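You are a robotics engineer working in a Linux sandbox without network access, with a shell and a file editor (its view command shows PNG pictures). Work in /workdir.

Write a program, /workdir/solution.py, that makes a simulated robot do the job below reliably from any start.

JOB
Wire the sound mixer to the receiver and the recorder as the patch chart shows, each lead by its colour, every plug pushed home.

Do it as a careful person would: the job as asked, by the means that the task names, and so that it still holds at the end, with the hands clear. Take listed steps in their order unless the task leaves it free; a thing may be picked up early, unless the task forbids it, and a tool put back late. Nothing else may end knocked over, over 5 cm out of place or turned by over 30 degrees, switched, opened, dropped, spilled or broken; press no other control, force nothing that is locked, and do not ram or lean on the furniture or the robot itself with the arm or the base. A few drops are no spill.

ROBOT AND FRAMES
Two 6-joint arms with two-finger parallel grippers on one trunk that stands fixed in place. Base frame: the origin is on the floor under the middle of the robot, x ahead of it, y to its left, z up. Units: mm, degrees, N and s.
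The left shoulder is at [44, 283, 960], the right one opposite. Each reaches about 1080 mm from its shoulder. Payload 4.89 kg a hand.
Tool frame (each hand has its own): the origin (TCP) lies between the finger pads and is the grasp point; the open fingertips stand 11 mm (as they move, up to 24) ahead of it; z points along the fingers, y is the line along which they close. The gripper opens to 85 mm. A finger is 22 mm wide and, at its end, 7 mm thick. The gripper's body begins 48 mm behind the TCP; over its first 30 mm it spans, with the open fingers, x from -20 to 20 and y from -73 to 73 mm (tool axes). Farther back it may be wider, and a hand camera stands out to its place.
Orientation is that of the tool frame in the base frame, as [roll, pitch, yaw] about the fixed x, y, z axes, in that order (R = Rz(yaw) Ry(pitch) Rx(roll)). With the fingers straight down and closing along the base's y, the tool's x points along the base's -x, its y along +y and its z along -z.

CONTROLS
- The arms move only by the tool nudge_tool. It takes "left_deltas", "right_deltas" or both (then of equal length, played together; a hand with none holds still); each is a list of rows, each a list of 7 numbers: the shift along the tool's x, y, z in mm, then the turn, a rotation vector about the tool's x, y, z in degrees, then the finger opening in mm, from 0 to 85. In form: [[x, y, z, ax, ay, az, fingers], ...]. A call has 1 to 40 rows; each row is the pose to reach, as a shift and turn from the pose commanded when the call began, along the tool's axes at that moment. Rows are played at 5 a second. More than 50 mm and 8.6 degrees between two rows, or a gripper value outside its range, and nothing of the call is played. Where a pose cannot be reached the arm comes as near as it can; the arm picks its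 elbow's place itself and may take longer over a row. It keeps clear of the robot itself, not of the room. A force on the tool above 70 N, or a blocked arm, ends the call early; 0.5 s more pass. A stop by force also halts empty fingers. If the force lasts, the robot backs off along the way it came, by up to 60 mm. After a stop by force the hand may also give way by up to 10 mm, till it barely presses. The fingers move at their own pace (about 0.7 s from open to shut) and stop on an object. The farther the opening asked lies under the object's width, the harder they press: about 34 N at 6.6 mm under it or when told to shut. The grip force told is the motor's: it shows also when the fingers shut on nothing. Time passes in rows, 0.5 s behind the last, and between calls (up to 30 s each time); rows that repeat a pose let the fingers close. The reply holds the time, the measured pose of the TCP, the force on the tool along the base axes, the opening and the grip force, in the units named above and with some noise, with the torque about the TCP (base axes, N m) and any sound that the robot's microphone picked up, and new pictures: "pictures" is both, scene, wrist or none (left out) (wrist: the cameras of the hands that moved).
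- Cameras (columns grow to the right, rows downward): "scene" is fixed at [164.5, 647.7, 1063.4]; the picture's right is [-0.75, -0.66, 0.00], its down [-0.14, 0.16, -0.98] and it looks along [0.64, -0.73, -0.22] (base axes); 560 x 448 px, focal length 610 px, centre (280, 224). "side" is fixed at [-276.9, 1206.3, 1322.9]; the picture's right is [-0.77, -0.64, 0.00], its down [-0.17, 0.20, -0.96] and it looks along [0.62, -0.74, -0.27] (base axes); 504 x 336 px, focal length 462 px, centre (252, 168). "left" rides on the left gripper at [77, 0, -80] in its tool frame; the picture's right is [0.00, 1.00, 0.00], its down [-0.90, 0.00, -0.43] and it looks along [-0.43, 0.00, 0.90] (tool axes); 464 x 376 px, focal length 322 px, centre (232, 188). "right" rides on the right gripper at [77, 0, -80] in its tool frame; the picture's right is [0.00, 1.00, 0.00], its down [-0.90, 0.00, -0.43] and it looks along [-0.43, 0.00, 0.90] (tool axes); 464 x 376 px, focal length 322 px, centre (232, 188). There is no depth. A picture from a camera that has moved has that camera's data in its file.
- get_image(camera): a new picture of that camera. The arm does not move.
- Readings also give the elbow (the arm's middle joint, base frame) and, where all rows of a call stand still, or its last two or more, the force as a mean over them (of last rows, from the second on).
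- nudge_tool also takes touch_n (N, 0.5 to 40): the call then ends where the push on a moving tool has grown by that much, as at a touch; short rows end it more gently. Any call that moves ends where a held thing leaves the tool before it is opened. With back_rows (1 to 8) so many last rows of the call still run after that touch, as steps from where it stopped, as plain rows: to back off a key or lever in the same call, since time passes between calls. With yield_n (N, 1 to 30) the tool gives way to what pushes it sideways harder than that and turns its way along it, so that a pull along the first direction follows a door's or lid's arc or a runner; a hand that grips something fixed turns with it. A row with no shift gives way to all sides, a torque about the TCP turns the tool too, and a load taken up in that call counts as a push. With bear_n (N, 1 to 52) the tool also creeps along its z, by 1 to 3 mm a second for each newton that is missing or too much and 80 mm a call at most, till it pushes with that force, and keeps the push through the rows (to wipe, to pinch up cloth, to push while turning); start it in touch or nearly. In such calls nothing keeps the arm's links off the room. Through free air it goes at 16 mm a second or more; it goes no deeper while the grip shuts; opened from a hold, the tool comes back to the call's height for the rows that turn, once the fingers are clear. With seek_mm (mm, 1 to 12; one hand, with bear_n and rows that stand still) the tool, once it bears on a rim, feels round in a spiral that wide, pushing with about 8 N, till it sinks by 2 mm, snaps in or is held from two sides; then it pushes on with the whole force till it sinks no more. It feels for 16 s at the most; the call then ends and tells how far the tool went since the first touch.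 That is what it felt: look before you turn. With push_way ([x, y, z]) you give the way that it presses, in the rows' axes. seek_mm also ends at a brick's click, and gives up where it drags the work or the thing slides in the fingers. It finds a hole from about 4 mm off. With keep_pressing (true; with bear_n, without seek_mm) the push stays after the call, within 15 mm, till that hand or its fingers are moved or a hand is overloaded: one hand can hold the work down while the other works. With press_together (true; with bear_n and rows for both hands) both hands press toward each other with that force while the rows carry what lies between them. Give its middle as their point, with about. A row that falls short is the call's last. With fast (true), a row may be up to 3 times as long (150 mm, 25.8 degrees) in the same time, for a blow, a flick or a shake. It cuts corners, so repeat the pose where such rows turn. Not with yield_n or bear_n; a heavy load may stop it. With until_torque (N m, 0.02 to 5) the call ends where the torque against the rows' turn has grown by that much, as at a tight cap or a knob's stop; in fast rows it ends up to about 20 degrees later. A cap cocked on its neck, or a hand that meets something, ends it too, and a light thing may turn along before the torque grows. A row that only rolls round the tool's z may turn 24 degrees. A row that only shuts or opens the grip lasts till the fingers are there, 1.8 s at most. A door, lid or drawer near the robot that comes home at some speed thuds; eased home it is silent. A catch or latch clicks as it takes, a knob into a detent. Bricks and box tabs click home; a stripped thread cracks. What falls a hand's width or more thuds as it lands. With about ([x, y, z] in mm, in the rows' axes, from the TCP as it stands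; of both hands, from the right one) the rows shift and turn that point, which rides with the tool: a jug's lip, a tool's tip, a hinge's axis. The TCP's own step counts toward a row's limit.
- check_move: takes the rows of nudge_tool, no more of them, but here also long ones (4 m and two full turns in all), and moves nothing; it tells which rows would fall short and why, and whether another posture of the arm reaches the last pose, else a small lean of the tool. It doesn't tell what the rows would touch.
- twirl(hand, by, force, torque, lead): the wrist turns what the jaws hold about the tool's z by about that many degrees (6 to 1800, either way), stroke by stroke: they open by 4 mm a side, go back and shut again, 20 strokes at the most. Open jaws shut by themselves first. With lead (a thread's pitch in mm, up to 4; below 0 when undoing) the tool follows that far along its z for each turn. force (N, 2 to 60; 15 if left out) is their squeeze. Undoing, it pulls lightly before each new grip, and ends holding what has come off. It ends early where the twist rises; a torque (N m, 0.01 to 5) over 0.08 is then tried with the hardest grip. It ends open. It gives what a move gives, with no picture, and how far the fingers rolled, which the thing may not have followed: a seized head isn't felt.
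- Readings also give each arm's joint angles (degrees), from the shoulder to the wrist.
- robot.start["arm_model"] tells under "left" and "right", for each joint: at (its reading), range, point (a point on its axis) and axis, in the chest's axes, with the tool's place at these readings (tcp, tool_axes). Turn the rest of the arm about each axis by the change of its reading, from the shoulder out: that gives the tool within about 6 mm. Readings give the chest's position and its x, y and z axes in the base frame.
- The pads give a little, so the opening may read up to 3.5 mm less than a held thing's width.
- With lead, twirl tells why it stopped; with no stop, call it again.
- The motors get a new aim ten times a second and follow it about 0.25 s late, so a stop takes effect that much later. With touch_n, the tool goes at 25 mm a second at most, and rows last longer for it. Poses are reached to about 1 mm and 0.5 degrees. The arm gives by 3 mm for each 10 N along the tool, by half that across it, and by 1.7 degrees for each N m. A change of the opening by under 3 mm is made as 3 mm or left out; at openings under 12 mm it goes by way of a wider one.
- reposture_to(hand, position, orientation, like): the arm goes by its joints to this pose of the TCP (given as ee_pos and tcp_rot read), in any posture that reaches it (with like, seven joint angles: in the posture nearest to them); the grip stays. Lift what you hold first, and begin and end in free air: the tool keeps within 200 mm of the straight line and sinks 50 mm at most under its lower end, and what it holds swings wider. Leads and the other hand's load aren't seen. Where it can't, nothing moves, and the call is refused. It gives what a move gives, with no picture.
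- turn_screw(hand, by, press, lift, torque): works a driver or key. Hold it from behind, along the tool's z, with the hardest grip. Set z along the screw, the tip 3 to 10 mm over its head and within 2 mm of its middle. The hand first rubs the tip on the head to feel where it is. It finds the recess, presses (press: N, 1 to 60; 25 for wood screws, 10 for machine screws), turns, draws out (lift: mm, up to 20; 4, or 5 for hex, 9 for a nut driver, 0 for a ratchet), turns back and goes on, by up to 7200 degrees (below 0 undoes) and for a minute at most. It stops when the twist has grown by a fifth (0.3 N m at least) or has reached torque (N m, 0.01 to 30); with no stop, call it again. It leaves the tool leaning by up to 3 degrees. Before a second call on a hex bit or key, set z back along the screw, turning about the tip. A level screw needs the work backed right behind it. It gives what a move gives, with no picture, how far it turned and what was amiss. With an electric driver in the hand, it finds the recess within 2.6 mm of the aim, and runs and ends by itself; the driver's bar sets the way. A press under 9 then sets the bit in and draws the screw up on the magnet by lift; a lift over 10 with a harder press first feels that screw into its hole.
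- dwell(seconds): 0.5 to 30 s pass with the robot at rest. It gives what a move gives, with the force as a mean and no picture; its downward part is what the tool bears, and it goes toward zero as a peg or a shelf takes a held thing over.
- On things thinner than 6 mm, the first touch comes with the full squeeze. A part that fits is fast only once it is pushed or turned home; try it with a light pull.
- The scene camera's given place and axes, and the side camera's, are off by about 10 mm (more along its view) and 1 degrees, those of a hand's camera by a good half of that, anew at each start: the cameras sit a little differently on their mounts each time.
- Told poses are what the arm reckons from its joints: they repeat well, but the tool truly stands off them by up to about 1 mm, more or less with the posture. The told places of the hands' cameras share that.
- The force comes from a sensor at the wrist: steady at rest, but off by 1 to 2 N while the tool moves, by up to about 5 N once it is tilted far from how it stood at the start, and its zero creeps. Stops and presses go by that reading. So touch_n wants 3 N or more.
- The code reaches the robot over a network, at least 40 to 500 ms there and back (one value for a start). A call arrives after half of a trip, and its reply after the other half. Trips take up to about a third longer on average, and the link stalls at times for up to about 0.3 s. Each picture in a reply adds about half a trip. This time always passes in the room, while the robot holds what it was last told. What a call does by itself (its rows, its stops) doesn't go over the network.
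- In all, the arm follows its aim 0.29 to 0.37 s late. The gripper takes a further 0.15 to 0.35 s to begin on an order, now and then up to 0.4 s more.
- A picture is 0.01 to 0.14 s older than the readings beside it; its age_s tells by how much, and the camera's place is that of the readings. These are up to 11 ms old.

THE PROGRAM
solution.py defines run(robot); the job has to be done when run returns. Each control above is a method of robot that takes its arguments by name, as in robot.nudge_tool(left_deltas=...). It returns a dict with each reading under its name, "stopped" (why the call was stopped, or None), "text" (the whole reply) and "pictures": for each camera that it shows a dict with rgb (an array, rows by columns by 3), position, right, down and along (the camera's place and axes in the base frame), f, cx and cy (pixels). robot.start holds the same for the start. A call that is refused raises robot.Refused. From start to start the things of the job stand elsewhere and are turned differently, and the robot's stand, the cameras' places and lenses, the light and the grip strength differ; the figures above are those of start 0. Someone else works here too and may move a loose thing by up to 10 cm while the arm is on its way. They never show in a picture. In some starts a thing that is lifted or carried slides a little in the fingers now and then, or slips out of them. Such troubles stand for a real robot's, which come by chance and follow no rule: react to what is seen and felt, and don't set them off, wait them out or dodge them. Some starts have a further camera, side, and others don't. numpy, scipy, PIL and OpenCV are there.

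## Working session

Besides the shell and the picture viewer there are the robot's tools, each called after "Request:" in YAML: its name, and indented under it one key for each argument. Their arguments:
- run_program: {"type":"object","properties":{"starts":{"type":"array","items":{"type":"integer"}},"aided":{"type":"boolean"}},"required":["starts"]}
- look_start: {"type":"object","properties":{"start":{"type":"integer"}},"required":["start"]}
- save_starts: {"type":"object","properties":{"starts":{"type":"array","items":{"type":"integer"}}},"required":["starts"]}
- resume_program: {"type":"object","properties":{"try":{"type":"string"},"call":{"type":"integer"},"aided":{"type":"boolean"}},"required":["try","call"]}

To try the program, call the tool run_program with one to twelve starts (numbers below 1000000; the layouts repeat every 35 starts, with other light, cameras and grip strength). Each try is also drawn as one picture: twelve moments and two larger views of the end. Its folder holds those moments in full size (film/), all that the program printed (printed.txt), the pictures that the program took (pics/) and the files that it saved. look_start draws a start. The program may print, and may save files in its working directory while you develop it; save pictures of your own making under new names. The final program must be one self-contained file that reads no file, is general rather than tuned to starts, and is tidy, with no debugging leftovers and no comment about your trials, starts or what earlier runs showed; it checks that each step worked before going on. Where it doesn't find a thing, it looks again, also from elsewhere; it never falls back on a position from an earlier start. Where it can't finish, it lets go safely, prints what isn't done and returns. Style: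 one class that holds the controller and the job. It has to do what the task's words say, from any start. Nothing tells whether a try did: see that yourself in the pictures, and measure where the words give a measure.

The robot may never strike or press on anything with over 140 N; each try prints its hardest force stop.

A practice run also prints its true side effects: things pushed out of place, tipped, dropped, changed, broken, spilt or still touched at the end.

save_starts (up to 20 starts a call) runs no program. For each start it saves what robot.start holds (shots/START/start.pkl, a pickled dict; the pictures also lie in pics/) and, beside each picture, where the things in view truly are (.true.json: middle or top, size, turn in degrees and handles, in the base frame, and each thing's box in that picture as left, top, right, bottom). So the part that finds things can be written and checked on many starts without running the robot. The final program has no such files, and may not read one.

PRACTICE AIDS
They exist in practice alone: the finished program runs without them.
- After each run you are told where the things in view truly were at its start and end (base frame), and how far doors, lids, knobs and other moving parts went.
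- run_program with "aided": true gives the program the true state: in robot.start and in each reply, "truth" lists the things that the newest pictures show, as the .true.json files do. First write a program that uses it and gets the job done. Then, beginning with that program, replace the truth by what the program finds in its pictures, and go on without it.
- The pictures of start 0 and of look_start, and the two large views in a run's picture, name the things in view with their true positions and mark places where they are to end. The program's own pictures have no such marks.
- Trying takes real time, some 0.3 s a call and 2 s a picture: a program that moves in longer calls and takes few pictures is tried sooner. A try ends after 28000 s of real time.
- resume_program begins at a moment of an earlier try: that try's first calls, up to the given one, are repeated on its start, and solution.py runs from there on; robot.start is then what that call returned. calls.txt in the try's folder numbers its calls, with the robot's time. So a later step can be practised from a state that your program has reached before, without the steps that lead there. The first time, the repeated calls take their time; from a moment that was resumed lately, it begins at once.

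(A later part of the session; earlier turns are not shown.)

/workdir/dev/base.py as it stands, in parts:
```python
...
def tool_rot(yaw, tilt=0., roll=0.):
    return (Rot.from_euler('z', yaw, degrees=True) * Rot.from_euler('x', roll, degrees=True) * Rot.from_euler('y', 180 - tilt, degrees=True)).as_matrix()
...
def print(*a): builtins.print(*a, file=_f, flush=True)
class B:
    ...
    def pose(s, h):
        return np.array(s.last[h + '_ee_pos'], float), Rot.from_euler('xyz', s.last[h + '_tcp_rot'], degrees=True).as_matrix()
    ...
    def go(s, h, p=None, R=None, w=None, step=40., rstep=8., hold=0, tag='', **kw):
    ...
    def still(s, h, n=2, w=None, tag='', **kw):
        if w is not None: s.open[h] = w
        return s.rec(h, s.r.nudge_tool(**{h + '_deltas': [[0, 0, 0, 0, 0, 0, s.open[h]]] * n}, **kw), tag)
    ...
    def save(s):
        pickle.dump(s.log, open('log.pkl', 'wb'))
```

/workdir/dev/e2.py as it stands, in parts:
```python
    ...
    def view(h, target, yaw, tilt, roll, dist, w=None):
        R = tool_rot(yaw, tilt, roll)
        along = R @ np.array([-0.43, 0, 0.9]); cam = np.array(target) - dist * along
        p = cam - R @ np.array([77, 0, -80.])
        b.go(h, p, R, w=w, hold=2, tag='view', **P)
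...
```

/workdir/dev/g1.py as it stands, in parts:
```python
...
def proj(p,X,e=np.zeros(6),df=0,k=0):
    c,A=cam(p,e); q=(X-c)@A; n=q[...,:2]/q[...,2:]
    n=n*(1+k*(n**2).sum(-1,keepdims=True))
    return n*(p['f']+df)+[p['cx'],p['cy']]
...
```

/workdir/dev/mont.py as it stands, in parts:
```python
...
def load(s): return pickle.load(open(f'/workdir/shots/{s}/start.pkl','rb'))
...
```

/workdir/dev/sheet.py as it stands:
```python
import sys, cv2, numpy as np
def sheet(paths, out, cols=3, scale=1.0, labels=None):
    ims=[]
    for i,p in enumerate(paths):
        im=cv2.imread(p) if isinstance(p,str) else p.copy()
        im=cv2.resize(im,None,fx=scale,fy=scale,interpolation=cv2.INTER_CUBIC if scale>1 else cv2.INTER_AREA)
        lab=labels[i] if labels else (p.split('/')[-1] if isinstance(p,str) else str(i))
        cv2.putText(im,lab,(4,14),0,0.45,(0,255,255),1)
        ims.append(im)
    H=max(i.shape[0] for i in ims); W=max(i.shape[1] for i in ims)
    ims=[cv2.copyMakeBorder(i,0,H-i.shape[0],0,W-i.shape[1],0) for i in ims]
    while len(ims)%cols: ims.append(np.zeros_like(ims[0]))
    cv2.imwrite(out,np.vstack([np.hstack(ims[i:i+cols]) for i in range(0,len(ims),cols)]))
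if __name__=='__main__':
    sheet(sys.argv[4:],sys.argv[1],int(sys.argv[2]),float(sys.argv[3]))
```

```bash
cd /workdir; d=$(ls -d runs/* | tail -1); echo $d; sed -e 's/ left / /; s/stop None//; s/\[-\?1[78][0-9.]*, -\?0\.[0-9], -\?1[78][0-9.]*\]//' $d/log.txt | cut -c1-300
```

```text
runs/005_start0
1 above t 3.1 [680.5, 313.7, 799.8] [179.7, -0.1, -86.9] F [0.1, 0.0, 0.0] M [0.01, 0.02, 0.01] w 24.1 0.0 
2 above t 4.1 [680.0, 312.2, 775.1] [-179.6, 0.0, -87.0] F [0.6, 0.4, 0.1] M [-0.05, 0.08, -0.01] w 24.1 0.1 
3 fine t 5.2 [680.8, 313.0, 775.0] [179.7, 0.0, -87.0] F [0.4, 0.1, 0.2] M [-0.02, 0.07, 0.0] w 24.1 0.0 
4 down t 6.2 [680.7, 313.2, 765.1] [-179.7, 0.0, -87.0] F [-0.2, 0.0, 0.2] M [0.0, 0.0, 0.0] w 24.1 0.0 
5 close t 8.4 [680.7, 313.2, 765.3] [-179.8, 0.0, -87.0] F [0.0, 0.2, -0.1] M [-0.03, 0.0, -0.01] w 14.0 34.1 
   truth [('red jack plug', [681.0, 324.0, 747.0], 90), ('red jack plug', [701.0, -141.0, 747.0], 90), ('microphone receiver', [870.0, 260.0, 780.0], 0)] [[[700.0, -108.0, 747.0], [700.0, -108.0, 747.0], [683.0, 291.0, 747.0], [683.0, 291.0, 747.0]]]
6 lift t 9.4 [680.7, 313.1, 799.9] [-179.8, 0.0, -87.0] F [0.1, 0.2, -1.5] M [-0.04, 0.02, -0.01] w 14.0 33.8 
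7 turn t 12.5 [749.6, 310.1, 797.9]  F [-0.6, 0.2, -0.3] M [-0.04, -0.09, -0.01] w 14.0 34.0 
   truth [('red jack plug', [762.0, 310.0, 780.0], 90), ('red jack plug', [698.0, -90.0, 747.0], 90), ('microphone receiver', [870.0, 260.0, 780.0], 0)] [[[696.0, -57.0, 747.0], [729.0, 310.0, 780.0], [695.0, 299.0, 774.0], [696.0, -57.0, 747.0]]]
8 front 4 t 13.6 [758.1, 313.4, 797.6]  F [-0.1, -0.3, -0.6] M [0.02, -0.02, 0.0] w 14.0 34.4 
9 fine t 14.7 [758.0, 314.7, 798.6]  F [-0.3, -0.2, -0.7] M [0.02, -0.06, 0.01] w 14.0 33.6 
10 touch t 16.4 [762.7, 314.0, 797.7]  F [-0.4, 0.0, -0.4] M [-0.03, 0.03, 0.0] w 14.0 33.9 stop stopped in row 5 (left hand): the force on the tool changed by as much as was asked; the commanded pose now lies on the row's line, as far along as the tool got
11 still t 17.7 [762.7, 314.1, 797.7]  F [0.3, 0.3, -0.5] M [-0.06, 0.07, 0.0] w 14.0 33.8 
12 front 3 t 18.7 [758.3, 312.8, 798.4]  F [0.9, -0.1, -0.6] M [0.02, 0.12, 0.0] w 14.0 33.8 
13 fine t 19.8 [757.8, 313.4, 797.8]  F [0.4, 0.2, -0.1] M [-0.04, 0.06, 0.01] w 14.0 34.2 
14 touch t 21.6 [763.5, 312.3, 797.6]  F [-0.5, -0.8, -0.9] M [-0.04, 0.02, -0.04] w 14.0 34.2 stop stopped in row 6 (left hand): the force on the tool changed by as much as was asked; the commanded pose now lies on the row's line, as far along as the tool got
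15 still t 23.0 [763.4, 312.4, 797.7]  F [-0.4, -0.6, -0.5] M [-0.04, 0.03, -0.03] w 14.0 33.8 
16 front 2 t 23.9 [758.0, 312.3, 797.7]  F [0.4, 0.3, -0.2] M [-0.04, 0.06, 0.02] w 14.0 34.0 
17 fine t 25.1 [758.1, 312.2, 798.5]  F [0.4, 0.7, -0.6] M [-0.09, 0.06, -0.01] w 14.0 33.6 
18 touch t 26.9 [764.8, 311.5, 797.5]  F [0.6, -0.1, -0.6] M [0.0, 0.08, 0.0] w 13.7 33.9 stop stopped in row 6 (left hand): the force on the tool changed by as much as was asked; the commanded pose now lies on the row's line, as far along as the tool got
19 still t 28.2 [764.5, 311.3, 797.8]  F [-2.0, -1.3, -1.0] M [-0.08, 0.09, -0.07] w 13.7 33.8 
20 front 1.2 t 29.2 [758.2, 312.4, 798.4]  F [0.6, 0.3, -0.2] M [-0.04, 0.09, 0.01] w 13.7 34.2 
21 fine t 30.4 [758.3, 310.8, 798.2]  F [0.3, 0.0, -0.3] M [0.0, 0.04, 0.0] w 13.7 33.8 
22 touch t 32.5 [767.7, 310.6, 797.4]  F [-0.1, -0.8, -0.1] M [0.0, 0.01, -0.02] w 13.7 33.5 stop stopped in row 7 (left hand): the force on the tool changed by as much as was asked; the commanded pose now lies on the row's line, as far along as the tool got
23 still t 33.8 [767.8, 310.6, 797.4]  F [0.1, -0.4, 0.0] M [0.0, -0.01, 0.0] w 13.7 33.7 
24 front t 34.8 [757.8, 310.8, 798.2]  F [0.4, 0.1, -0.5] M [-0.01, 0.07, 0.0] w 13.7 33.7 
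25 fine t 36.0 [757.9, 310.7, 798.2]  F [0.4, 0.1, -0.4] M [-0.01, 0.06, 0.0] w 13.7 33.7 
   truth [('red jack plug', [770.0, 310.0, 781.0], 90), ('red jack plug', [698.0, -82.0, 747.0], 90), ('microphone receiver', [870.0, 260.0, 780.0], 0)] [[[696.0, -49.0, 747.0], [737.0, 310.0, 781.0], [703.0, 302.0, 775.0], [696.0, -49.0, 747.0]]]
26 in t 37.3 [760.0, 309.7, 798.1]  F [0.4, 0.0, -0.2] M [-0.01, 0.06, 0.0] w 13.7 33.4 
27 in t 38.7 [762.0, 309.5, 798.1]  F [-0.2, 0.2, -0.4] M [-0.04, -0.02, 0.0] w 13.7 33.9 
28 in t 40.0 [764.1, 309.7, 798.1]  F [0.1, 0.3, -0.2] M [-0.06, 0.02, 0.01] w 13.7 33.0 
29 in t 41.4 [765.5, 310.0, 797.7]  F [-1.3, 1.6, -1.4] M [-0.04, 0.07, 0.06] w 13.7 33.5 
30 in t 42.7 [768.5, 310.1, 797.5]  F [-0.2, 0.6, -1.5] M [0.1, 0.04, 0.06] w 13.7 34.2 
31 in t 44.1 [769.8, 309.9, 797.2]  F [-1.1, 2.7, -3.7] M [0.01, 0.11, 0.11] w 13.7 34.0 
32 in t 45.5 [772.0, 309.9, 797.2]  F [-0.2, 0.9, -3.1] M [-0.02, 0.13, 0.03] w 13.7 33.8 
33 in t 46.8 [773.1, 309.9, 797.4]  F [-3.1, 1.1, -2.7] M [-0.06, 0.11, 0.03] w 13.7 34.0 
34 in t 48.1 [774.6, 309.9, 797.3]  F [-5.3, 0.8, -2.2] M [0.03, 0.17, 0.05] w 13.7 33.7 
35 in t 49.5 [777.7, 310.0, 797.4]  F [-3.0, 0.6, -3.6] M [0.01, 0.17, 0.03] w 13.7 33.9 
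36 in t 50.9 [779.2, 309.9, 797.2]  F [-3.1, 0.6, -3.8] M [0.02, 0.16, 0.03] w 13.7 33.3 
37 in t 52.2 [780.3, 309.9, 797.3]  F [-4.9, 1.3, -2.4] M [-0.05, 0.19, 0.05] w 13.7 33.6 
38 in t 53.6 [781.3, 310.0, 797.7]  F [-8.2, 1.3, -2.0] M [-0.01, 0.22, 0.05] w 13.7 33.7 
39 in t 54.9 [782.7, 310.0, 797.5]  F [-10.1, 1.8, -2.4] M [0.03, 0.21, 0.07] w 13.7 34.1 
40 in t 56.3 [783.4, 310.3, 797.6]  F [-17.7, 2.5, -0.2] M [0.02, 0.2, 0.05] w 13.7 33.6 
41 in t 57.6 [787.5, 310.3, 797.6]  F [-8.8, 1.6, -1.3] M [0.02, 0.23, 0.05] w 13.7 33.7 
42 in t 59.0 [789.0, 310.4, 797.5]  F [-9.4, 1.3, -1.1] M [0.06, 0.16, 0.04] w 13.7 34.2 
43 in t 60.3 [791.7, 310.3, 797.5]  F [-9.5, 1.6, -2.1] M [0.02, 0.17, 0.04] w 13.7 34.0 
44 in t 61.7 [793.3, 310.5, 797.5]  F [-9.5, 1.6, -2.1] M [0.0, 0.17, 0.04] w 13.7 33.6 
     | heard: snap
45 in t 63.0 [793.8, 310.5, 797.5]  F [-14.8, 2.1, -1.1] M [0.0, 0.15, 0.03] w 13.7 33.9 
46  t 64.2 [793.8, 310.5, 797.5]  F [-14.6, 1.9, -1.1] M [0.04, 0.18, 0.03] w 13.7 33.5 
   truth [('red jack plug', [806.0, 310.0, 780.0], 89), ('red jack plug', [698.0, -79.0, 747.0], 90), ('microphone receiver', [871.0, 260.0, 780.0], 0)] [[[696.0, -46.0, 747.0], [773.0, 310.0, 781.0], [743.0, 304.0, 777.0], [696.0, -46.0, 747.0]]]
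47 out t 65.6 [793.8, 310.5, 797.5]  F [-12.5, 3.2, -2.0] M [0.02, 0.15, 0.05] w 13.7 33.0 
48 out t 67.0 [793.8, 310.6, 797.5]  F [-10.1, 1.5, -2.1] M [0.01, 0.21, 0.03] w 13.7 34.0 
49 out t 68.3 [793.8, 310.6, 797.4]  F [-6.1, 1.0, -3.2] M [0.0, 0.16, 0.02] w 13.7 33.7 
50 out t 69.7 [793.7, 310.5, 797.3]  F [-4.0, 2.3, -3.6] M [0.0, 0.11, 0.04] w 13.7 33.9 
51 out t 71.0 [793.7, 310.5, 797.2]  F [1.3, 2.1, -4.3] M [0.02, 0.06, 0.04] w 13.7 33.4 
52 out t 72.4 [793.3, 310.4, 797.2]  F [1.5, 2.1, -3.9] M [0.01, -0.04, 0.06] w 13.7 34.1 
53 out t 73.7 [792.8, 310.2, 797.2]  F [5.1, 1.8, -4.1] M [-0.05, -0.03, 0.04] w 13.7 33.7 
54 out t 75.1 [792.5, 310.0, 797.4]  F [6.4, 2.1, -4.3] M [-0.08, -0.02, 0.06] w 13.7 33.9 
55 out t 76.4 [790.9, 309.7, 797.2]  F [7.1, 0.9, -4.1] M [-0.07, 0.06, 0.03] w 13.3 34.1 
56 out t 77.8 [790.3, 309.4, 797.3]  F [6.8, 0.1, -3.9] M [-0.07, 0.0, 0.02] w 13.3 33.6 
57  t 78.9 [790.3, 309.4, 797.3]  F [6.6, -0.1, -4.3] M [-0.05, -0.01, 0.01] w 13.3 33.4 
   truth [('red jack plug', [803.0, 309.0, 780.0], 90), ('red jack plug', [698.0, -79.0, 747.0], 90), ('microphone receiver', [869.0, 260.0, 780.0], 0)] [[[696.0, -46.0, 747.0], [770.0, 309.0, 780.0], [735.0, 301.0, 775.0], [696.0, -46.0, 747.0]]]
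58 bear t 81.8 [794.6, 310.4, 797.0] [179.7, -1.1, -179.8] F [-28.9, 5.2, 3.1] M [0.06, 0.43, 0.05] w 13.3 34.1 
59  t 82.9 [794.6, 310.4, 797.0] [179.7, -1.1, -179.8] F [-28.0, 3.1, 1.6] M [0.13, 0.4, 0.05] w 13.3 34.0 
   truth [('red jack plug', [806.0, 310.0, 780.0], 90), ('red jack plug', [698.0, -78.0, 747.0], 90), ('microphone receiver', [871.0, 260.0, 780.0], 0)] [[[696.0, -45.0, 747.0], [773.0, 310.0, 781.0], [738.0, 302.0, 776.0], [696.0, -45.0, 747.0]]]
60 open t 85.8 [794.6, 310.5, 797.0] [179.7, -1.1, -179.9] F [0.0, -0.1, 0.0] M [0.01, -0.01, 0.0] w 25.9 0.2 
   truth [('red jack plug', [806.0, 310.0, 780.0], 90), ('red jack plug', [698.0, -78.0, 747.0], 90), ('microphone receiver', [871.0, 260.0, 780.0], 0)] [[[696.0, -45.0, 747.0], [773.0, 310.0, 780.0], [738.0, 302.0, 775.0], [696.0, -45.0, 747.0]]]
61 up t 87.0 [787.6, 310.0, 850.4]  F [0.2, 0.3, -0.4] M [-0.03, 0.02, -0.01] w 25.9 0.0 
   truth [('red jack plug', [806.0, 310.0, 780.0], 90), ('red jack plug', [698.0, -78.0, 747.0], 90), ('microphone receiver', [871.0, 260.0, 780.0], 0)] [[[696.0, -45.0, 747.0], [773.0, 310.0, 780.0], [738.0, 302.0, 775.0], [696.0, -45.0, 747.0]]]
62 look t 88.6 [700.2, 279.6, 880.5] [179.9, 20.0, -179.9] F [-0.6, -0.1, -0.7] M [0.02, -0.14, -0.02] w 25.9 0.1 
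   truth [('red jack plug', [806.0, 310.0, 780.0], 90), ('red jack plug', [698.0, -78.0, 747.0], 90), ('microphone receiver', [871.0, 260.0, 780.0], 0)] [[[696.0, -45.0, 747.0], [773.0, 310.0, 780.0], [738.0, 302.0, 775.0], [696.0, -45.0, 747.0]]]
```

```bash
cd /workdir; cat > dev/g3.py <<'E'
from g1 import *
from sheet import sheet
e=np.array([1.08,-0.89,5.79,-0.57,-0.29,-0.55])
L=pickle.load(open('runs/003_start0/log.pkl','rb'))
out=[]
for i in (0,4,5):
    p=L[i][1]['pictures']['left']
    s=8; u,v=np.meshgrid(np.arange(-50*s,50*s+1)/s,np.arange(-15*s,15*s+1)/s)
    a=np.radians(92.7); d=np.array([np.cos(a),np.sin(a),0]); n=np.cross([0,0,1],d)
    X=np.array([680.3,324,747])+u[...,None]*d+v[...,None]*n
    m=proj(p,X,e).astype(np.float32); im=cv2.remap(p['rgb'],m[...,0],m[...,1],cv2.INTER_CUBIC)[...,::-1].copy()
    for k in range(-40,41,5): cv2.line(im,(400+k*s,0),(400+k*s,25 if k%10==0 else 12),(255,0,255),1); cv2.line(im,(400+k*s,100),(400+k*s,140),(255,0,255),1)
    for k in (-7,7): cv2.line(im,(0,120+k*s),(800,120+k*s),(255,255,0),1)
    out.append(im)
sc=cv2.imread('shots/13/pics/000_scene.png')[0:240,100:380]; out.append(cv2.resize((255*(sc/255.)**0.5).astype(np.uint8),None,fx=1,fy=1))
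sheet(out[:3],'dev/o.png',1)
a=cv2.imread('dev/o.png'); b=cv2.resize(out[3],None,fx=3,fy=3,interpolation=cv2.INTER_CUBIC)
sheet([a,b],'dev/o.png',2)
E
python3 dev/g3.py
```

```text
(no output)
```

View /workdir/dev/o.png

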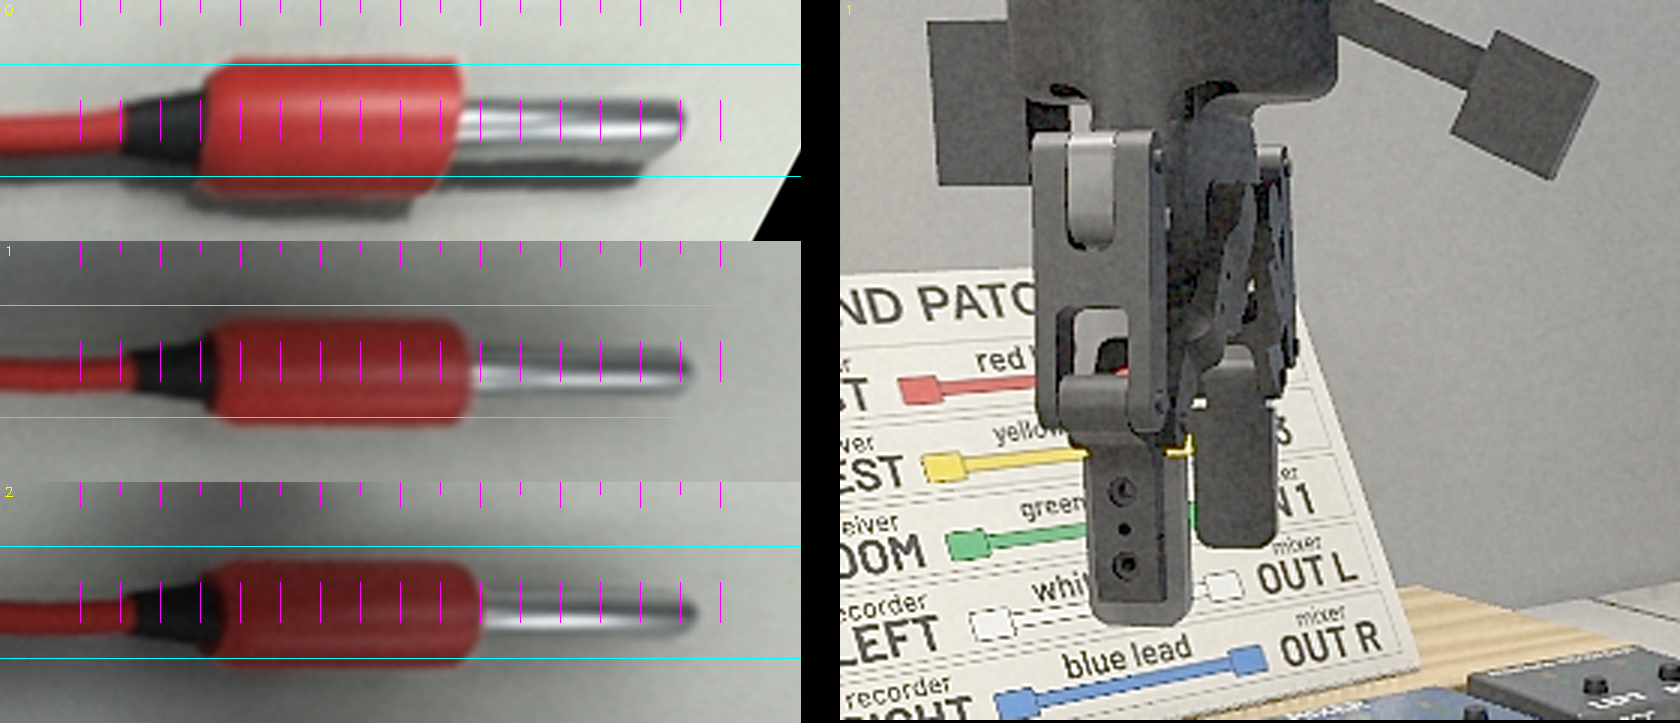

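```bash
cd /workdir; df -h . | tail -1; cat > dev/p1_head.py <<'E'
"""Wires the sound mixer to the receiver and the recorder as the patch chart shows.

Units are mm, degrees and N. A hand's pose is [x, y, z, yaw, roll, tilt]: at zero angles the
fingers point down and a held plug points along +x; roll turns the hand about that plug and
tilt leans it back toward the cord. A plug's place is [x, y, z, yaw] of its barrel's middle.
A box's place is [x, y, yaw] of the middle of its front, yaw pointing into the box.
"""
from types import SimpleNamespace

import cv2
import numpy as np
from scipy import ndimage
from scipy.optimize import least_squares
from scipy.spatial.transform import Rotation

# The patch chart: each lead's colour, with its socket on the mixer and its other socket.
CHART = {
    'red': (('mixer', 'IN 2'), ('receiver', 'HOST')),
    'yellow': (('mixer', 'IN 3'), ('receiver', 'GUEST')),
    'green': (('mixer', 'IN 1'), ('receiver', 'BOOM')),
    'white': (('mixer', 'OUT L'), ('recorder', 'LEFT')),
    'blue': (('mixer', 'OUT R'), ('recorder', 'RIGHT')),
}
# How far each socket lies to the left of the middle of its box.
SOCKETS = {
    'mixer': {'IN 1': 100, 'IN 2': 50, 'IN 3': 0, 'OUT L': -50, 'OUT R': -100},
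    'receiver': {'HOST': 50, 'GUEST': 0, 'BOOM': -50},
    'recorder': {'LEFT': 30, 'RIGHT': -30},
}
BOX_WIDTH = {'mixer': 270, 'receiver': 170, 'recorder': 140}
BOX_DEPTH, BOX_HEIGHT, KNOB_HEIGHT, SOCKET_HEIGHT = 120, 70, 81, 40
USUAL_TABLE_Z = 740.0

# A plug, along its axis from the barrel's middle: black boot, coloured barrel, bare pin.
BOOT_END, BARREL_END, PIN_END = -25.0, 15.0, 45.0
BARREL_RADIUS, PIN_RADIUS, CORD_LENGTH = 6.7, 3.0, 400.0
HUES = {'red': 0, 'yellow': 52, 'green': 135, 'blue': 220}

CAMERA_AT = np.array([77.0, 0.0, -80.0])
CAMERA_ALONG = np.array([-0.43, 0.0, 0.903])
FINGERTIP = 24.2
UP = np.array([0.0, 0.0, 1.0])


# ---------------------------------------------------------------------------- geometry

def heading(yaw):
    """The level unit vector(s) at this yaw."""
    yaw = np.radians(yaw)
    return np.stack([np.cos(yaw), np.sin(yaw), np.zeros_like(yaw)], -1)


def bearing(vector):
    return np.degrees(np.arctan2(vector[..., 1], vector[..., 0]))


def wrap(angle):
    return (angle + 180.0) % 360.0 - 180.0


def unit(vector):
    return vector / np.linalg.norm(vector, axis=-1, keepdims=True)


def ramp(value, low, high):
    return np.clip((value - low) / (high - low), 0.0, 1.0)


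def tool_axes(angles):
    """The tool's axes, as columns, for [yaw, roll, tilt]."""
    yaw, roll, tilt = angles
    return Rotation.from_euler('ZXY', [yaw, roll, 180.0 - tilt], degrees=True).as_matrix()


def climb(score, start, steps, shrink=(1, 0.5, 0.25, 0.12)):
    """A pattern search for the best of score(), which rates many rows of parameters at once."""
    moves = np.stack(np.meshgrid(*[(0, -s, s) if s else (0,) for s in steps]), -1).reshape(-1, len(steps))
    best = np.array(start, float)
    for scale in shrink:
        for _ in range(8):
            trials = best + scale * moves
            scores = score(trials)
            best = trials[scores.argmax()]
            if scores.argmax() == 0:
                break
    return best, float(scores.max())


# ---------------------------------------------------------------------------- pictures

def make_view(picture, mount=np.zeros(6)):
    """A picture with its camera's pose, corrected by the mounting error [shift, turn]."""
    left, _, right = np.linalg.svd(np.array([picture['right'], picture['down'], picture['along']]).T)
    axes = left @ right
    return SimpleNamespace(
        rgb=picture['rgb'], f=picture['f'], centre=np.array([picture['cx'], picture['cy']]),
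        eye=picture['position'] + axes @ mount[:3],
        axes=axes @ Rotation.from_rotvec(mount[3:], degrees=True).as_matrix())


def project(view, points):
    local = (points - view.eye) @ view.axes
    return local[..., :2] / np.maximum(local[..., 2:], 1.0) * view.f + view.centre


def on_level(view, pixels, z):
    """Where the rays through these pixels meet the level z."""
    flat = (pixels - view.centre) / view.f
    rays = np.concatenate([flat, np.ones_like(flat[..., :1])], -1) @ view.axes.T
    return view.eye + rays * (z - view.eye[2]) / np.minimum(rays[..., 2:], -0.05)


def in_picture(view, points, margin=0):
    pixels = project(view, points)
    return np.all((pixels >= margin) & (pixels < np.array(view.rgb.shape[1::-1]) - margin), axis=-1)


def sample(view, image, points):
    """The image's values where a 2-D array of points shows; zero outside the picture."""
    pixels = project(view, points).astype(np.float32)
    return cv2.remap(image, pixels[..., 0], pixels[..., 1], cv2.INTER_LINEAR)


def peaks(image, size, least):
    """Pixels (column, row) of the image's local maxima, the highest first."""
    rows, columns = np.nonzero((image == ndimage.maximum_filter(image, size)) & (image > least))
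    return np.stack([columns, rows], -1)[np.argsort(-image[rows, columns])].astype(float)


def correlation(values, pattern):
    values = values - values.mean(-1, keepdims=True)
    return values @ unit(pattern - pattern.mean()) / (np.linalg.norm(values, axis=-1) + 20.0)


def grey(view):
    return view.rgb.astype(np.float32).mean(2)


def balanced_hsv(view):
    """Hue, saturation and value, after making the pale surroundings neutral."""
    rgb = view.rgb.astype(np.float32) + 1.0
    top, bottom = rgb.max(2), rgb.min(2)
    pale = (bottom > 0.65 * top) & (top > np.percentile(top, 50))
    if pale.sum() > 500:
        cast = np.median(rgb[pale] / top[pale][:, None], axis=0)
        rgb = (rgb / cast).astype(np.float32)
    return cv2.split(cv2.cvtColor(rgb, cv2.COLOR_RGB2HSV))


def colour_maps(view):
    """For each of the four bright lead colours, how well each pixel shows it (0 to 1)."""
    hue, saturation, value = balanced_hsv(view)
    vivid = ramp(saturation, 0.25, 0.55) * ramp(value, 25, 50)
    return {colour: (vivid * ramp(np.abs(wrap(hue - middle)), *((15, 8) if colour == 'yellow' else (35, 20)))
                     ).astype(np.float32) for colour, middle in HUES.items()}
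E
cat > dev/p2_nuts.py <<'E'


# ---------------------------------------------------------------------------- sockets

def nut_pattern():
    """Points on a box's front round a socket (left, up) and how bright its hex nut makes them."""
    left, up = np.mgrid[-12:12.1:0.8, -12:12.1:0.8].reshape(2, -1)
    near = np.hypot(left, up) < 12.5
    left, up = left[near], up[near]
    flats = np.abs(heading(np.array([0.0, 60.0, 120.0]))[:, :2] @ [left, up]).max(0)
    return left, up, ramp(flats, 8.0, 6.8) * ramp(np.hypot(left, up), 3.1, 4.3)


NUT_LEFT, NUT_UP, NUT_SHADE = nut_pattern()


def find_nuts(view, yaw, z):
    """The sockets' nuts in a picture: pixel, point at the height z, match and blueness of each."""
    image = grey(view)
    spread = NUT_LEFT[:, None] * heading(yaw + 90.0) + NUT_UP[:, None] * UP

    def match(pixels):
        return correlation(sample(view, image, on_level(view, pixels, z)[:, None] + spread), NUT_SHADE)

    holes = np.vstack([peaks(cv2.GaussianBlur(image, (0, 0), 2.2 * size) - cv2.GaussianBlur(image, (0, 0), size),
                             3, 1.5) for size in (1.2, 2.2)])
    nuts = []
    for hole in holes[match(holes) > 0.4] if len(holes) else []:
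        pixel, quality = climb(match, hole, (1, 1))
        point = on_level(view, pixel, z)
        if quality > 0.72 and all(np.linalg.norm(point - nut.point) > 8 for nut in nuts):
            red, _, blue = np.median(sample(view, view.rgb, (point + 1.5 * spread)[None])[0], axis=0)
            nuts.append(SimpleNamespace(pixel=pixel, point=point, quality=quality, blue=blue > 1.35 * red + 3))
    return nuts


def socket_points(name, place, z):
    """The box's socket mouths from left to right."""
    return np.array([*place[:2], z]) + np.outer(list(SOCKETS[name].values()), heading(place[2] + 90.0))


def match_row(nuts, name, yaw):
    """The box's place and {socket's index: nut}, if its row of sockets is among the nuts."""
    nuts = [nut for nut in nuts if nut.blue == (name == 'mixer')]
    span = np.ptp(list(SOCKETS[name].values()))
    best, best_total = None, 0.0
    for first in nuts:
        for last in nuts:
            across = first.point - last.point
            if abs(np.linalg.norm(across) - span) > 0.07 * span + 2 or abs(wrap(bearing(across) - 90 - yaw)) > 30:
                continue
            row = {}
            for index, point in enumerate(np.linspace(first.point, last.point, len(SOCKETS[name]))):
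                row.update({index: nut for nut in nuts if np.linalg.norm(nut.point - point) < 5})
            total = sum(nut.quality for nut in row.values())
            if len(row) >= 0.75 * len(SOCKETS[name]) and total > best_total:
                middle = (first.point + last.point) / 2
                best, best_total = (np.array([*middle[:2], wrap(bearing(across) - 90)]), row), total
    return best


def label_points(name, places, z):
    """Points over the band of lettering above a box's sockets, for each of some places."""
    half = BOX_WIDTH[name] / 2 - 6
    left, up = np.mgrid[-half:half:1.25, 10:28:1.5].reshape(2, -1)
    middles = np.c_[places[:, :2], np.full(len(places), z)]
    return middles[:, None] + left[:, None] * heading(places[:, 2] + 90.0)[:, None] + up[:, None] * UP


def lead_stretch(view, z):
    """The middle, the yaw across and the length of the longest red, green or yellow streak at the level z."""
    x, y = np.mgrid[100:1200:3.0, -1000:1000:3.0]
    grid = np.stack([x, y, np.full_like(x, z)], -1)
    maps = colour_maps(view)
    best = None, None, 0.0
    for colour in ('red', 'green', 'yellow'):
        streaks, count = ndimage.label(ndimage.binary_dilation(sample(view, maps[colour], grid) > 0.3, iterations=4))
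        for index in range(1, count + 1):
            points = grid[streaks == index]
            spread, axes = np.linalg.eigh(np.cov(points[:, :2].T))
            length, width = np.sqrt(12 * spread[::-1])
            if width < 0.25 * length and best[2] < length < 1.3 * CORD_LENGTH + 50:
                middle = points.mean(0)
                best = middle, bearing(axes[:, 0] * np.sign(axes[:, 0] @ middle[:2])), length
    return best
E
cat > dev/p3_plugs.py <<'E'


# ---------------------------------------------------------------------------- plugs

def plug_pattern():
    """Named sets of points on and round a plug's outline: [along, across, bulge].

    Seen aslant, a round end bulges along the axis; the third number tells how far and which way.
    """
    def strip(along, across, bulge=0.0):
        return [(s, side * t, bulge) for s in along for t in across for side in (-1, 1)]

    barrel, pin = np.arange(-10.0, 13.0, 3.0), np.arange(24.0, 42.0, 2.5)
    return {name: np.array(points) for name, points in {
        'barrel': strip(barrel, (2.0,)) + strip((-12.0,), (1.0, 3.0)),
        'barrel_rim': strip(barrel, (5.7,)),
        'beside_barrel': strip(barrel, (8.0,)),
        'barrel_front': strip((14.0,), (1.0, 2.0, 3.0, 4.0), 6.0),
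        'past_barrel': strip((16.0,), (1.0, 2.0, 3.0, 4.0), 6.0),
        'boot': strip((-24.0, -22.5, -21.0), (0.5, 1.5), 0.0) + strip((-19.0, -17.0), (1.0, 2.7), -2.0),
        'beside_boot': strip((-24.0, -22.0, -20.0), (5.0,), -3.0),
        'past_boot': strip((-26.5, -28.0), (0.4, 1.0), -2.0),
        'behind': strip((-32.0, -36.0, -40.0), (4.5,)),
        'pin': strip(pin, (2.2,)),
        'beside_pin': strip(pin, (4.5,)),
        'tip': strip((43.7,), (0.4, 1.2), 1.0),
        'past_tip': strip((46.5,), (0.4, 1.2), 1.0),
    }.items()}


PLUG_PARTS = plug_pattern()
PLUG_POINTS = np.vstack(list(PLUG_PARTS.values()))
PLUG_SPLITS = np.cumsum([len(points) for points in PLUG_PARTS.values()])[:-1]


def plug_layers(view, z):
    """The maps that plugs near the level z are told by."""
    layers = colour_maps(view)
    value = cv2.GaussianBlur(view.rgb.max(2).astype(np.float32), (0, 0), 0.6) + 4.0
    scale = view.f / np.linalg.norm(on_level(view, view.centre, z) - view.eye)
    size = 2 * int(np.clip(9 * scale, 5, 40)) + 1
    around = cv2.morphologyEx(value, cv2.MORPH_CLOSE, np.ones((size, size), np.uint8))
    coloured = np.max(list(layers.values()), axis=0)
    layers['white'] = ramp(value / around, 0.5, 0.85) * (1 - coloured) * ramp(value / np.percentile(value, 80), 0.3, 0.5)
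    layers.update(coloured=coloured, black=ramp(value / around, 0.6, 0.25) * (1 - coloured), light=np.log(value))
    return {name: layer.astype(np.float32) for name, layer in layers.items()}, scale


def plug_match(view, layers, colour, middles, ways):
    """How well plugs of this colour, with these middles and axes, fit the picture (about 0 to 1)."""
    rays = unit(middles - view.eye)
    across = unit(np.cross(ways, rays))
    slant = np.abs(np.sum(ways * rays, -1))
    slant = np.minimum(slant / np.sqrt(1 - slant ** 2), 1.5)
    along = PLUG_POINTS[:, 0] + PLUG_POINTS[:, 2] * slant[:, None]
    points = middles[:, None] + along[..., None] * ways[:, None] + PLUG_POINTS[:, 1, None] * across[:, None]
    stack = np.dstack([layers[colour], layers['black'], layers['light'], layers['coloured']])
    parts = dict(zip(PLUG_PARTS, np.split(sample(view, stack, points), PLUG_SPLITS, axis=1)))
    own, black, light, coloured = range(4)

    def mean(part, layer):
        return parts[part][..., layer].mean(1)

    def edge(inner, outer, full):
        return np.tanh((parts[inner][..., light] - parts[outer][..., light]) / full).mean(1)

    boot = mean('boot', black) - 0.5 * (mean('beside_boot', black) + mean('past_boot', black))
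    pin = 0.7 * np.abs(edge('pin', 'beside_pin', 0.3)) + 0.3 * np.abs(edge('tip', 'past_tip', 0.3))
    pin = pin * (1 - mean('pin', coloured))
    if colour == 'white':
        outline = 0.6 * edge('barrel_rim', 'beside_barrel', 0.1) + 0.4 * edge('barrel_front', 'past_barrel', 0.2)
        plain = 1 - np.maximum(mean('past_boot', coloured), mean('behind', coloured))
        return mean('barrel', own) * plain * (0.45 * boot + 0.35 * pin + 0.3 * outline)
    sides = mean('barrel_rim', own) - mean('beside_barrel', own)
    front = mean('barrel_front', own) - mean('past_barrel', own)
    return (0.4 * sides + 0.2 * front + 0.25 * boot + 0.2 * pin) * (0.5 + 0.5 * mean('barrel', own))


def find_plugs(view, z, colours):
    """Plugs of these colours that lie with their axes at the level z, the best match first."""
    layers, scale = plug_layers(view, z)
    turns = np.arange(0.0, 360.0, 10.0)
    found = []
    for colour in colours:
        def match(places):
            return plug_match(view, layers, colour, places[:, :3], heading(places[:, 3]))

        layer, blur, offset = (layers['black'], 2.0, 20.0) if colour == 'white' else (layers[colour], 5.0, 0.0)
        for seed in peaks(cv2.GaussianBlur(layer, (0, 0), blur * scale), 2 * int(5 * scale) + 1, 0.4)[:60]:
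            point = on_level(view, seed, z)
            places = np.vstack([np.c_[point + (offset + slide) * heading(turns), turns] for slide in (-4, 0, 4)])
            scores = match(places)
            for start in places[np.argsort(-scores)[:2]] if scores.max() > 0.15 else []:
                place, quality = climb(match, start, (1.6, 1.6, 0, 4))
                found.append(SimpleNamespace(colour=colour, place=place, quality=quality))
    plugs = []
    for plug in sorted(found, key=lambda plug: -plug.quality):
        whole = in_picture(view, plug.place[:3] + np.outer([BOOT_END, PIN_END], heading(plug.place[3]))).all()
        if whole and plug.quality > 0.3 and all(np.linalg.norm(plug.place[:2] - other.place[:2]) > (20 if other.colour == plug.colour else 10) for other in plugs):
            plugs.append(plug)
    return plugs
E
cat > dev/t_plugs.py <<'E'
import sys, json, pickle, time
src=''.join(open(f'/workdir/dev/{n}.py').read() for n in ('p1_head','p2_nuts','p3_plugs')); exec(src)
np.set_printoptions(precision=1, suppress=True, linewidth=200)
def truth(s):
    t=json.load(open(f'/workdir/shots/{s}/pics/000_scene.true.json'))['things']; out=[]
    for x in t:
        if 'plug' in x['name']:
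            c=x['name'].split()[0]; L=[l for l in t if l['name']==c+' jack lead'][0]; p=np.array(x['centre'])
            e=min(L['corners'],key=lambda q:abs(np.linalg.norm(p-q)-33)); d=unit(p-np.array(e))
            out.append((c,p-9*d,bearing(d)))
    return out
if __name__=='__main__':
  good={c:[] for c in CHART}; bad={c:[] for c in CHART}; t0=time.time(); n=0
  for s in range(35):
    d=pickle.load(open(f'/workdir/shots/{s}/start.pkl','rb')); T=truth(s)
    print(s,[(h,)+tuple(np.round(v) if v is not None else v for v in lead_stretch(make_view(d['pictures'][h]),743)) for h in ('scene',)]) if len(sys.argv)>1 else 0
    for h in ('left','right'):
        v=make_view(d['pictures'][h]); P=find_plugs(v,747,list(CHART)); n+=1
        for p in P:
            m=[t for t in T if t[0]==p.colour and np.linalg.norm(t[1][:2]-p.place[:2])<20 and abs(wrap(t[2]-p.place[3]))<15]
            (good if m else bad)[p.colour].append((round(p.quality,2),s,h[0]))
  for c in CHART:
    print(c,len(good[c]),np.percentile([g[0] for g in good[c]],[0,5,25,50]).round(2).tolist(),sorted(good[c])[:4],'BAD',len(bad[c]),sorted(bad[c])[::-1][:6])
  print((time.time()-t0)/n)
E
python3 dev/t_plugs.py 1 | sed 's/np.float64//g; s/array//g'
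```

```text
/dev/vda        252G  1.7G   80G   2% /
0 [('scene', ([674., 111., 743.]), (2.0), (527.0))]
1 [('scene', ([777., 372., 743.]), (46.0), (555.0))]
2 [('scene', ([607.,  85., 743.]), (1.0), (534.0))]
3 [('scene', ([840.,  -4., 743.]), (1.0), (547.0))]
4 [('scene', ([593.,  80., 743.]), (2.0), (500.0))]
5 [('scene', ([711.,  56., 743.]), (1.0), (566.0))]
6 [('scene', ([700.,  -8., 743.]), (-1.0), (535.0))]
7 [('scene', ([714.,  80., 743.]), (1.0), (550.0))]
8 [('scene', ([705.,  27., 743.]), (9.0), (530.0))]
9 [('scene', ([751., 115., 743.]), (-1.0), (519.0))]
10 [('scene', ([703., -44., 743.]), (-1.0), (522.0))]
11 [('scene', ([790., 116., 743.]), (-1.0), (499.0))]
12 [('scene', ([685., -82., 743.]), (-1.0), (555.0))]
13 [('scene', ([ 556., -565.,  743.]), (-40.0), (372.0))]
14 [('scene', ([792.,  80., 743.]), (3.0), (561.0))]
15 [('scene', ([640., 229., 743.]), (-2.0), (510.0))]
16 [('scene', ([664., 143., 743.]), (-8.0), (559.0))]
17 [('scene', ([637., -83., 743.]), (-1.0), (563.0))]
18 [('scene', ([705.,  28., 743.]), (2.0), (531.0))]
19 [('scene', ([833.,  88., 743.]), (-1.0), (541.0))]
20 [('scene', ([826., 118., 743.]), (-1.0), (504.0))]
21 [('scene', ([812.,  21., 743.]), (-3.0), (528.0))]
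22 [('scene', ([728.,  11., 743.]), (-14.0), (309.0))]
23 [('scene', ([771.,  85., 743.]), (1.0), (537.0))]
24 [('scene', ([794.,  24., 743.]), (0.0), (553.0))]
25 [('scene', ([775.,  58., 743.]), (0.0), (519.0))]
26 [('scene', ([646., 144., 743.]), (1.0), (525.0))]
27 [('scene', ([677., 139., 743.]), (-2.0), (563.0))]
28 [('scene', ([693., 158., 743.]), (-3.0), (557.0))]
29 [('scene', ([839.,  32., 743.]), (1.0), (552.0))]
30 [('scene', ([896.,  -7., 743.]), (11.0), (210.0))]
31 [('scene', ([742.,  43., 743.]), (10.0), (531.0))]
32 [('scene', None, None, (0.0))]
33 [('scene', ([784.,  29., 743.]), (-1.0), (542.0))]
34 [('scene', ([607.,  51., 743.]), (-4.0), (480.0))]
red 69 [0.48, 0.52, 0.6, 0.69] [(0.48, 26, 'r'), (0.5, 18, 'l'), (0.52, 23, 'r'), (0.52, 32, 'r')] BAD 2 [(0.66, 14, 'r'), (0.3, 31, 'l')]
yellow 68 [0.49, 0.57, 0.64, 0.71] [(0.49, 23, 'r'), (0.55, 23, 'l'), (0.57, 6, 'l'), (0.57, 22, 'r')] BAD 0 []
green 65 [0.32, 0.35, 0.48, 0.56] [(0.32, 9, 'r'), (0.34, 16, 'r'), (0.34, 30, 'l'), (0.35, 23, 'r')] BAD 4 [(0.59, 27, 'l'), (0.44, 10, 'l'), (0.43, 13, 'l'), (0.34, 13, 'r')]
white 67 [0.48, 0.57, 0.68, 0.76] [(0.48, 30, 'l'), (0.53, 11, 'l'), (0.56, 12, 'l'), (0.57, 10, 'l')] BAD 1141 [(0.72, 31, 'l'), (0.7, 19, 'r'), (0.69, 0, 'l'), (0.68, 34, 'r'), (0.68, 19, 'r'), (0.68, 17, 'r')]
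blue 68 [0.5, 0.55, 0.63, 0.69] [(0.5, 11, 'l'), (0.5, 30, 'l'), (0.55, 18, 'l'), (0.55, 21, 'l')] BAD 41 [(0.73, 27, 'l'), (0.48, 8, 'r'), (0.43, 17, 'l'), (0.42, 30, 'r'), (0.42, 13, 'r'), (0.41, 17, 'r')]
0.7338810682296752
```

```bash
cd /workdir; cat > dev/t_vis.py <<'E'
from t_plugs import *
from sheet import sheet
def draw(v,P,least=0):
    im=cv2.resize(v.rgb[...,::-1],None,fx=1.3,fy=1.3,interpolation=cv2.INTER_CUBIC)
    for p in P:
        if p.quality<least: continue
        a,b,c=(1.3*project(v,p.place[:3]+np.outer([-25,0,45],heading(p.place[3])))).astype(int)
        cv2.line(im,tuple(a),tuple(c),(255,0,255),1); cv2.circle(im,tuple(a),3,(0,255,255),1)
        cv2.putText(im,f'{p.colour[0]}{p.quality*100:.0f}',tuple(b+[0,-10]),0,0.45,(255,0,255),1)
    return im
if __name__=='__main__':
    ims=[]
    for a in sys.argv[1:]:
        v=make_view(pickle.load(open(f'/workdir/shots/{a[:-1]}/start.pkl','rb'))['pictures'][{'l':'left','r':'right'}[a[-1]]])
        ims.append(draw(v,find_plugs(v,747,list(CHART)),0.3))
    sheet(ims,'/workdir/dev/o.png',3,labels=sys.argv[1:])
E
python3 dev/t_vis.py 31l 19r 27l 14r 4r 9r
```

```text
(no output)
```

View /workdir/dev/o.png

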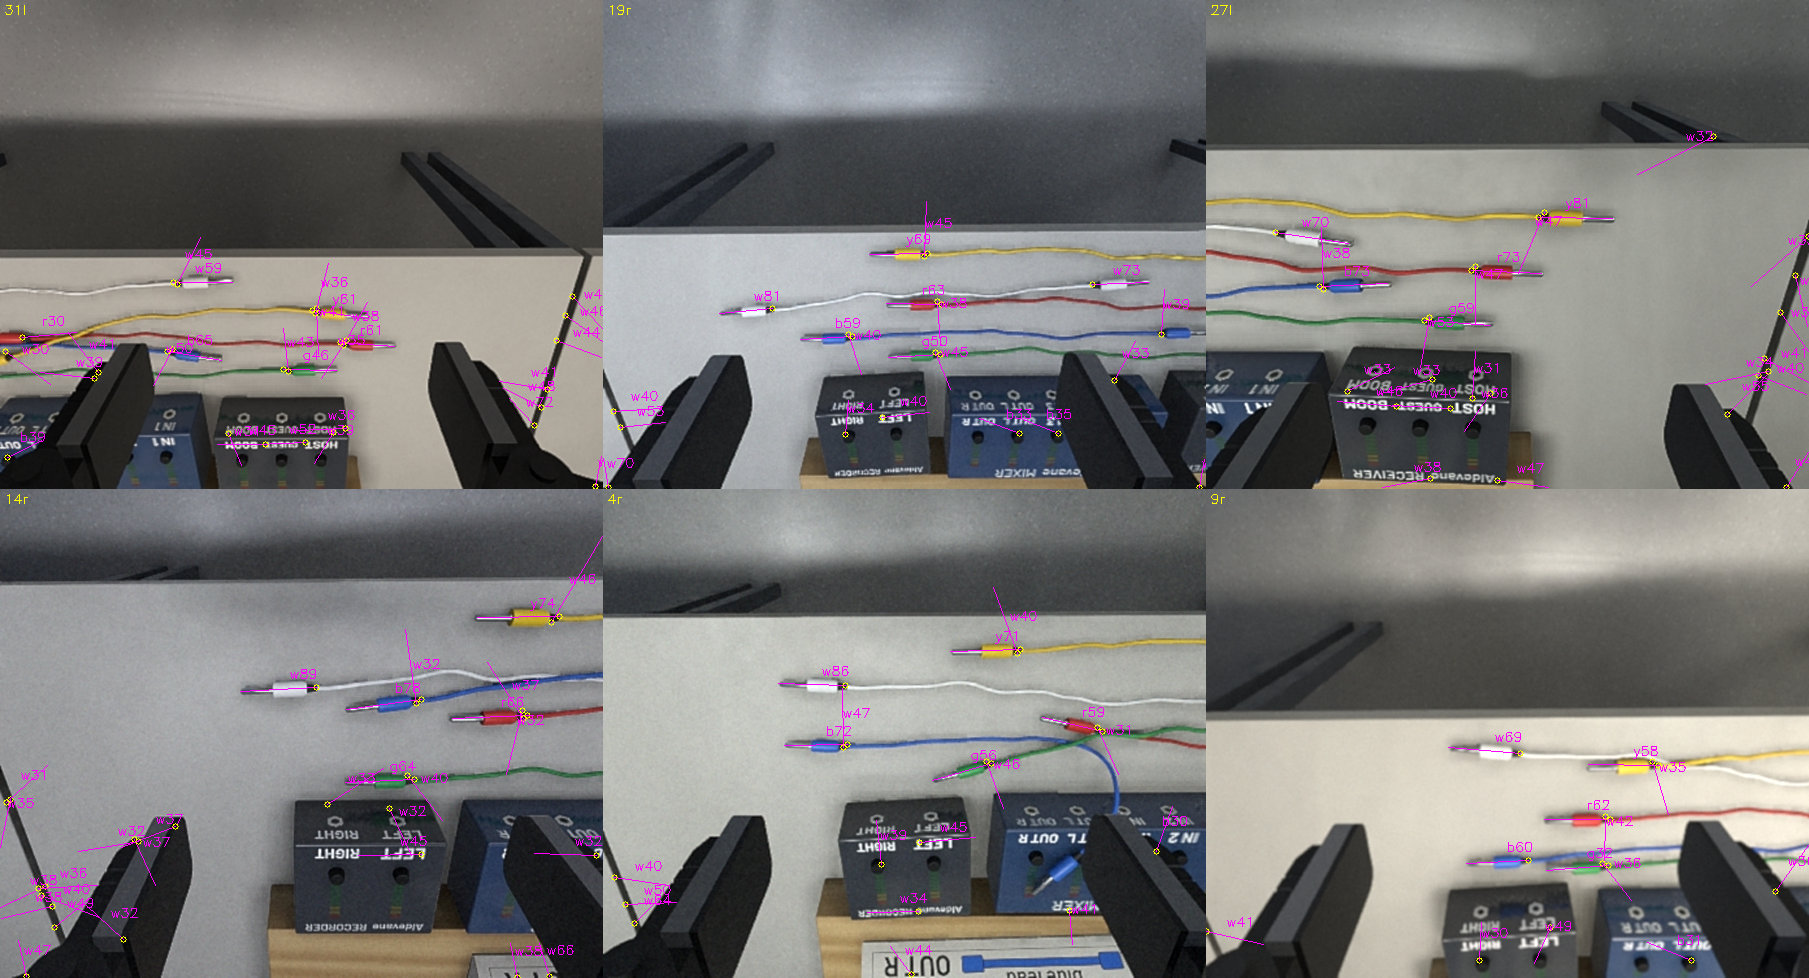

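```bash
cd /workdir; cat > dev/e4.py <<'E'
TIP = 24.2
def pick(b, h, c, yaw, tilt, roll, lift, w=22):
    R = tool_rot(yaw, tilt, roll); z = R[:, 2]
    low = max(-(R @ [x, y, 0])[2] for x in (-11, 11) for y in (-14.2, 14.2))
    bite = (7 - low - lift) / -z[2]
    p = np.array(c) + z * (bite - TIP)
    print('== pick', c, yaw, tilt, roll, 'bite', round(bite, 1), p)
    b.go(h, p + 80 * Z - 20 * z, R, w=w, tag='above')
    b.go(h, p - 20 * z, R, tag='pre', pictures='wrist')
    b.go(h, p - 6 * z, R, tag='pre2')
    b.go(h, p, R, step=2, tag='down')
    b.still(h, 3, w=0, tag='close', pictures='wrist')
    q, R2 = b.pose(h); inhand = R2.T @ (np.array(c) - q); inhand[1] = 0
    b.go(h, q - 25 * z, tag='lift')
    b.go(h, q - 40 * z + 30 * Z, tag='lift', pictures='wrist')
    return inhand
def insert(b, h, s, yaw, tilt, roll, inhand, name):
    R = tool_rot(yaw, tilt, roll); d = np.array([np.cos(np.radians(yaw)), np.sin(np.radians(yaw)), 0])
    at = lambda depth: np.array(s) + (depth - 45) * d - R @ inhand
    b.go(h, at(-50) + 35 * Z, R, tag='carry', pictures='wrist')
    b.go(h, at(-16), R, tag='front'); b.go(h, at(-10), R, tag='front'); b.go(h, at(-5), R, tag='front', pictures='wrist'); b.plugs(name)
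    b.go(h, at(10), R, step=2, touch_n=8, tag='enter')
    print('   depth', (b.pose(h)[0] - at(0)) @ d)
    b.go(h, at(62), R, step=2, touch_n=22, tag='push', pictures='wrist'); b.plugs(name)
    print('   depth', (b.pose(h)[0] - at(0)) @ d)
    b.still(h, 3, w=24, tag='open')
    b.go(h, b.pose(h)[0] - 40 * R[:, 2], tag='away', pictures='wrist'); b.plugs(name)
    b.go(h, b.pose(h)[0] + 60 * Z - 40 * d, tag='away', pictures='both')
def run(robot):
    b = B(robot)
    def ctr(c, yaw): return np.array([*c, 747]) - 11 * np.array([np.cos(np.radians(yaw)), np.sin(np.radians(yaw)), 0])
    h = 'right'
    b.go('left', [483, 574, 1050], tool_rot(0))
    for roll in (0, -15, -25):
        R = tool_rot(-90, 0, roll); p = np.array([745, -270, 750]) - TIP * R[:, 2]
        b.go(h, p + 60 * Z, R, w=22); b.go(h, p + [8, 0, 12], R); b.go(h, p + [8, 0, 0], R)
        b.go(h, p + [66, 0, 0], R, step=2, touch_n=3, tag='side')
        print('   gap', 810 - (b.pose(h)[0] + TIP * R[:, 2])[0], R[:, 2])
        b.go(h, p + [8, 0, 60], R)
    ih = pick(b, h, ctr((775, -173), -87), -87, 0, -20, 0.)
    insert(b, h, (794.65, 113.6, 780), 2.9, 0, 0, ih, 'green')
    ih = pick(b, h, ctr((701, -141), -87), -87, 0, 0, 4.5)
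    insert(b, h, (800, 63.5, 780), 2, 0, 0, ih, 'red')
    b.go(h, [483, -574, 1050], tool_rot(0))
    h = 'left'
    ih = pick(b, h, ctr((680, 324), 93), 93, 25, 0, 0.7)
    insert(b, h, (810, 310, 780), 0, 25, 0, ih, 'red')
    b.save()
E
cat dev/base.py dev/e4.py > solution.py; cat > dev/lg.sh <<'E'
d=${1:-$(ls -d /workdir/runs/* | tail -1)}; echo $d; sed -e 's/ \(left\|right\) \[/ [/; s/stop None//; s/ t [0-9.]* / /; s/ M \[[^]]*\]//; s/stopped in row \([0-9]*\) ([a-z]* hand): the force on the tool changed by as much as was asked.*/TOUCH \1/; s/ jack plug//g; s/\.0,/,/g; s/\.0\]/]/g' $d/log.txt | cut -c1-${2:-220}
E
```

```text
(no output)
```

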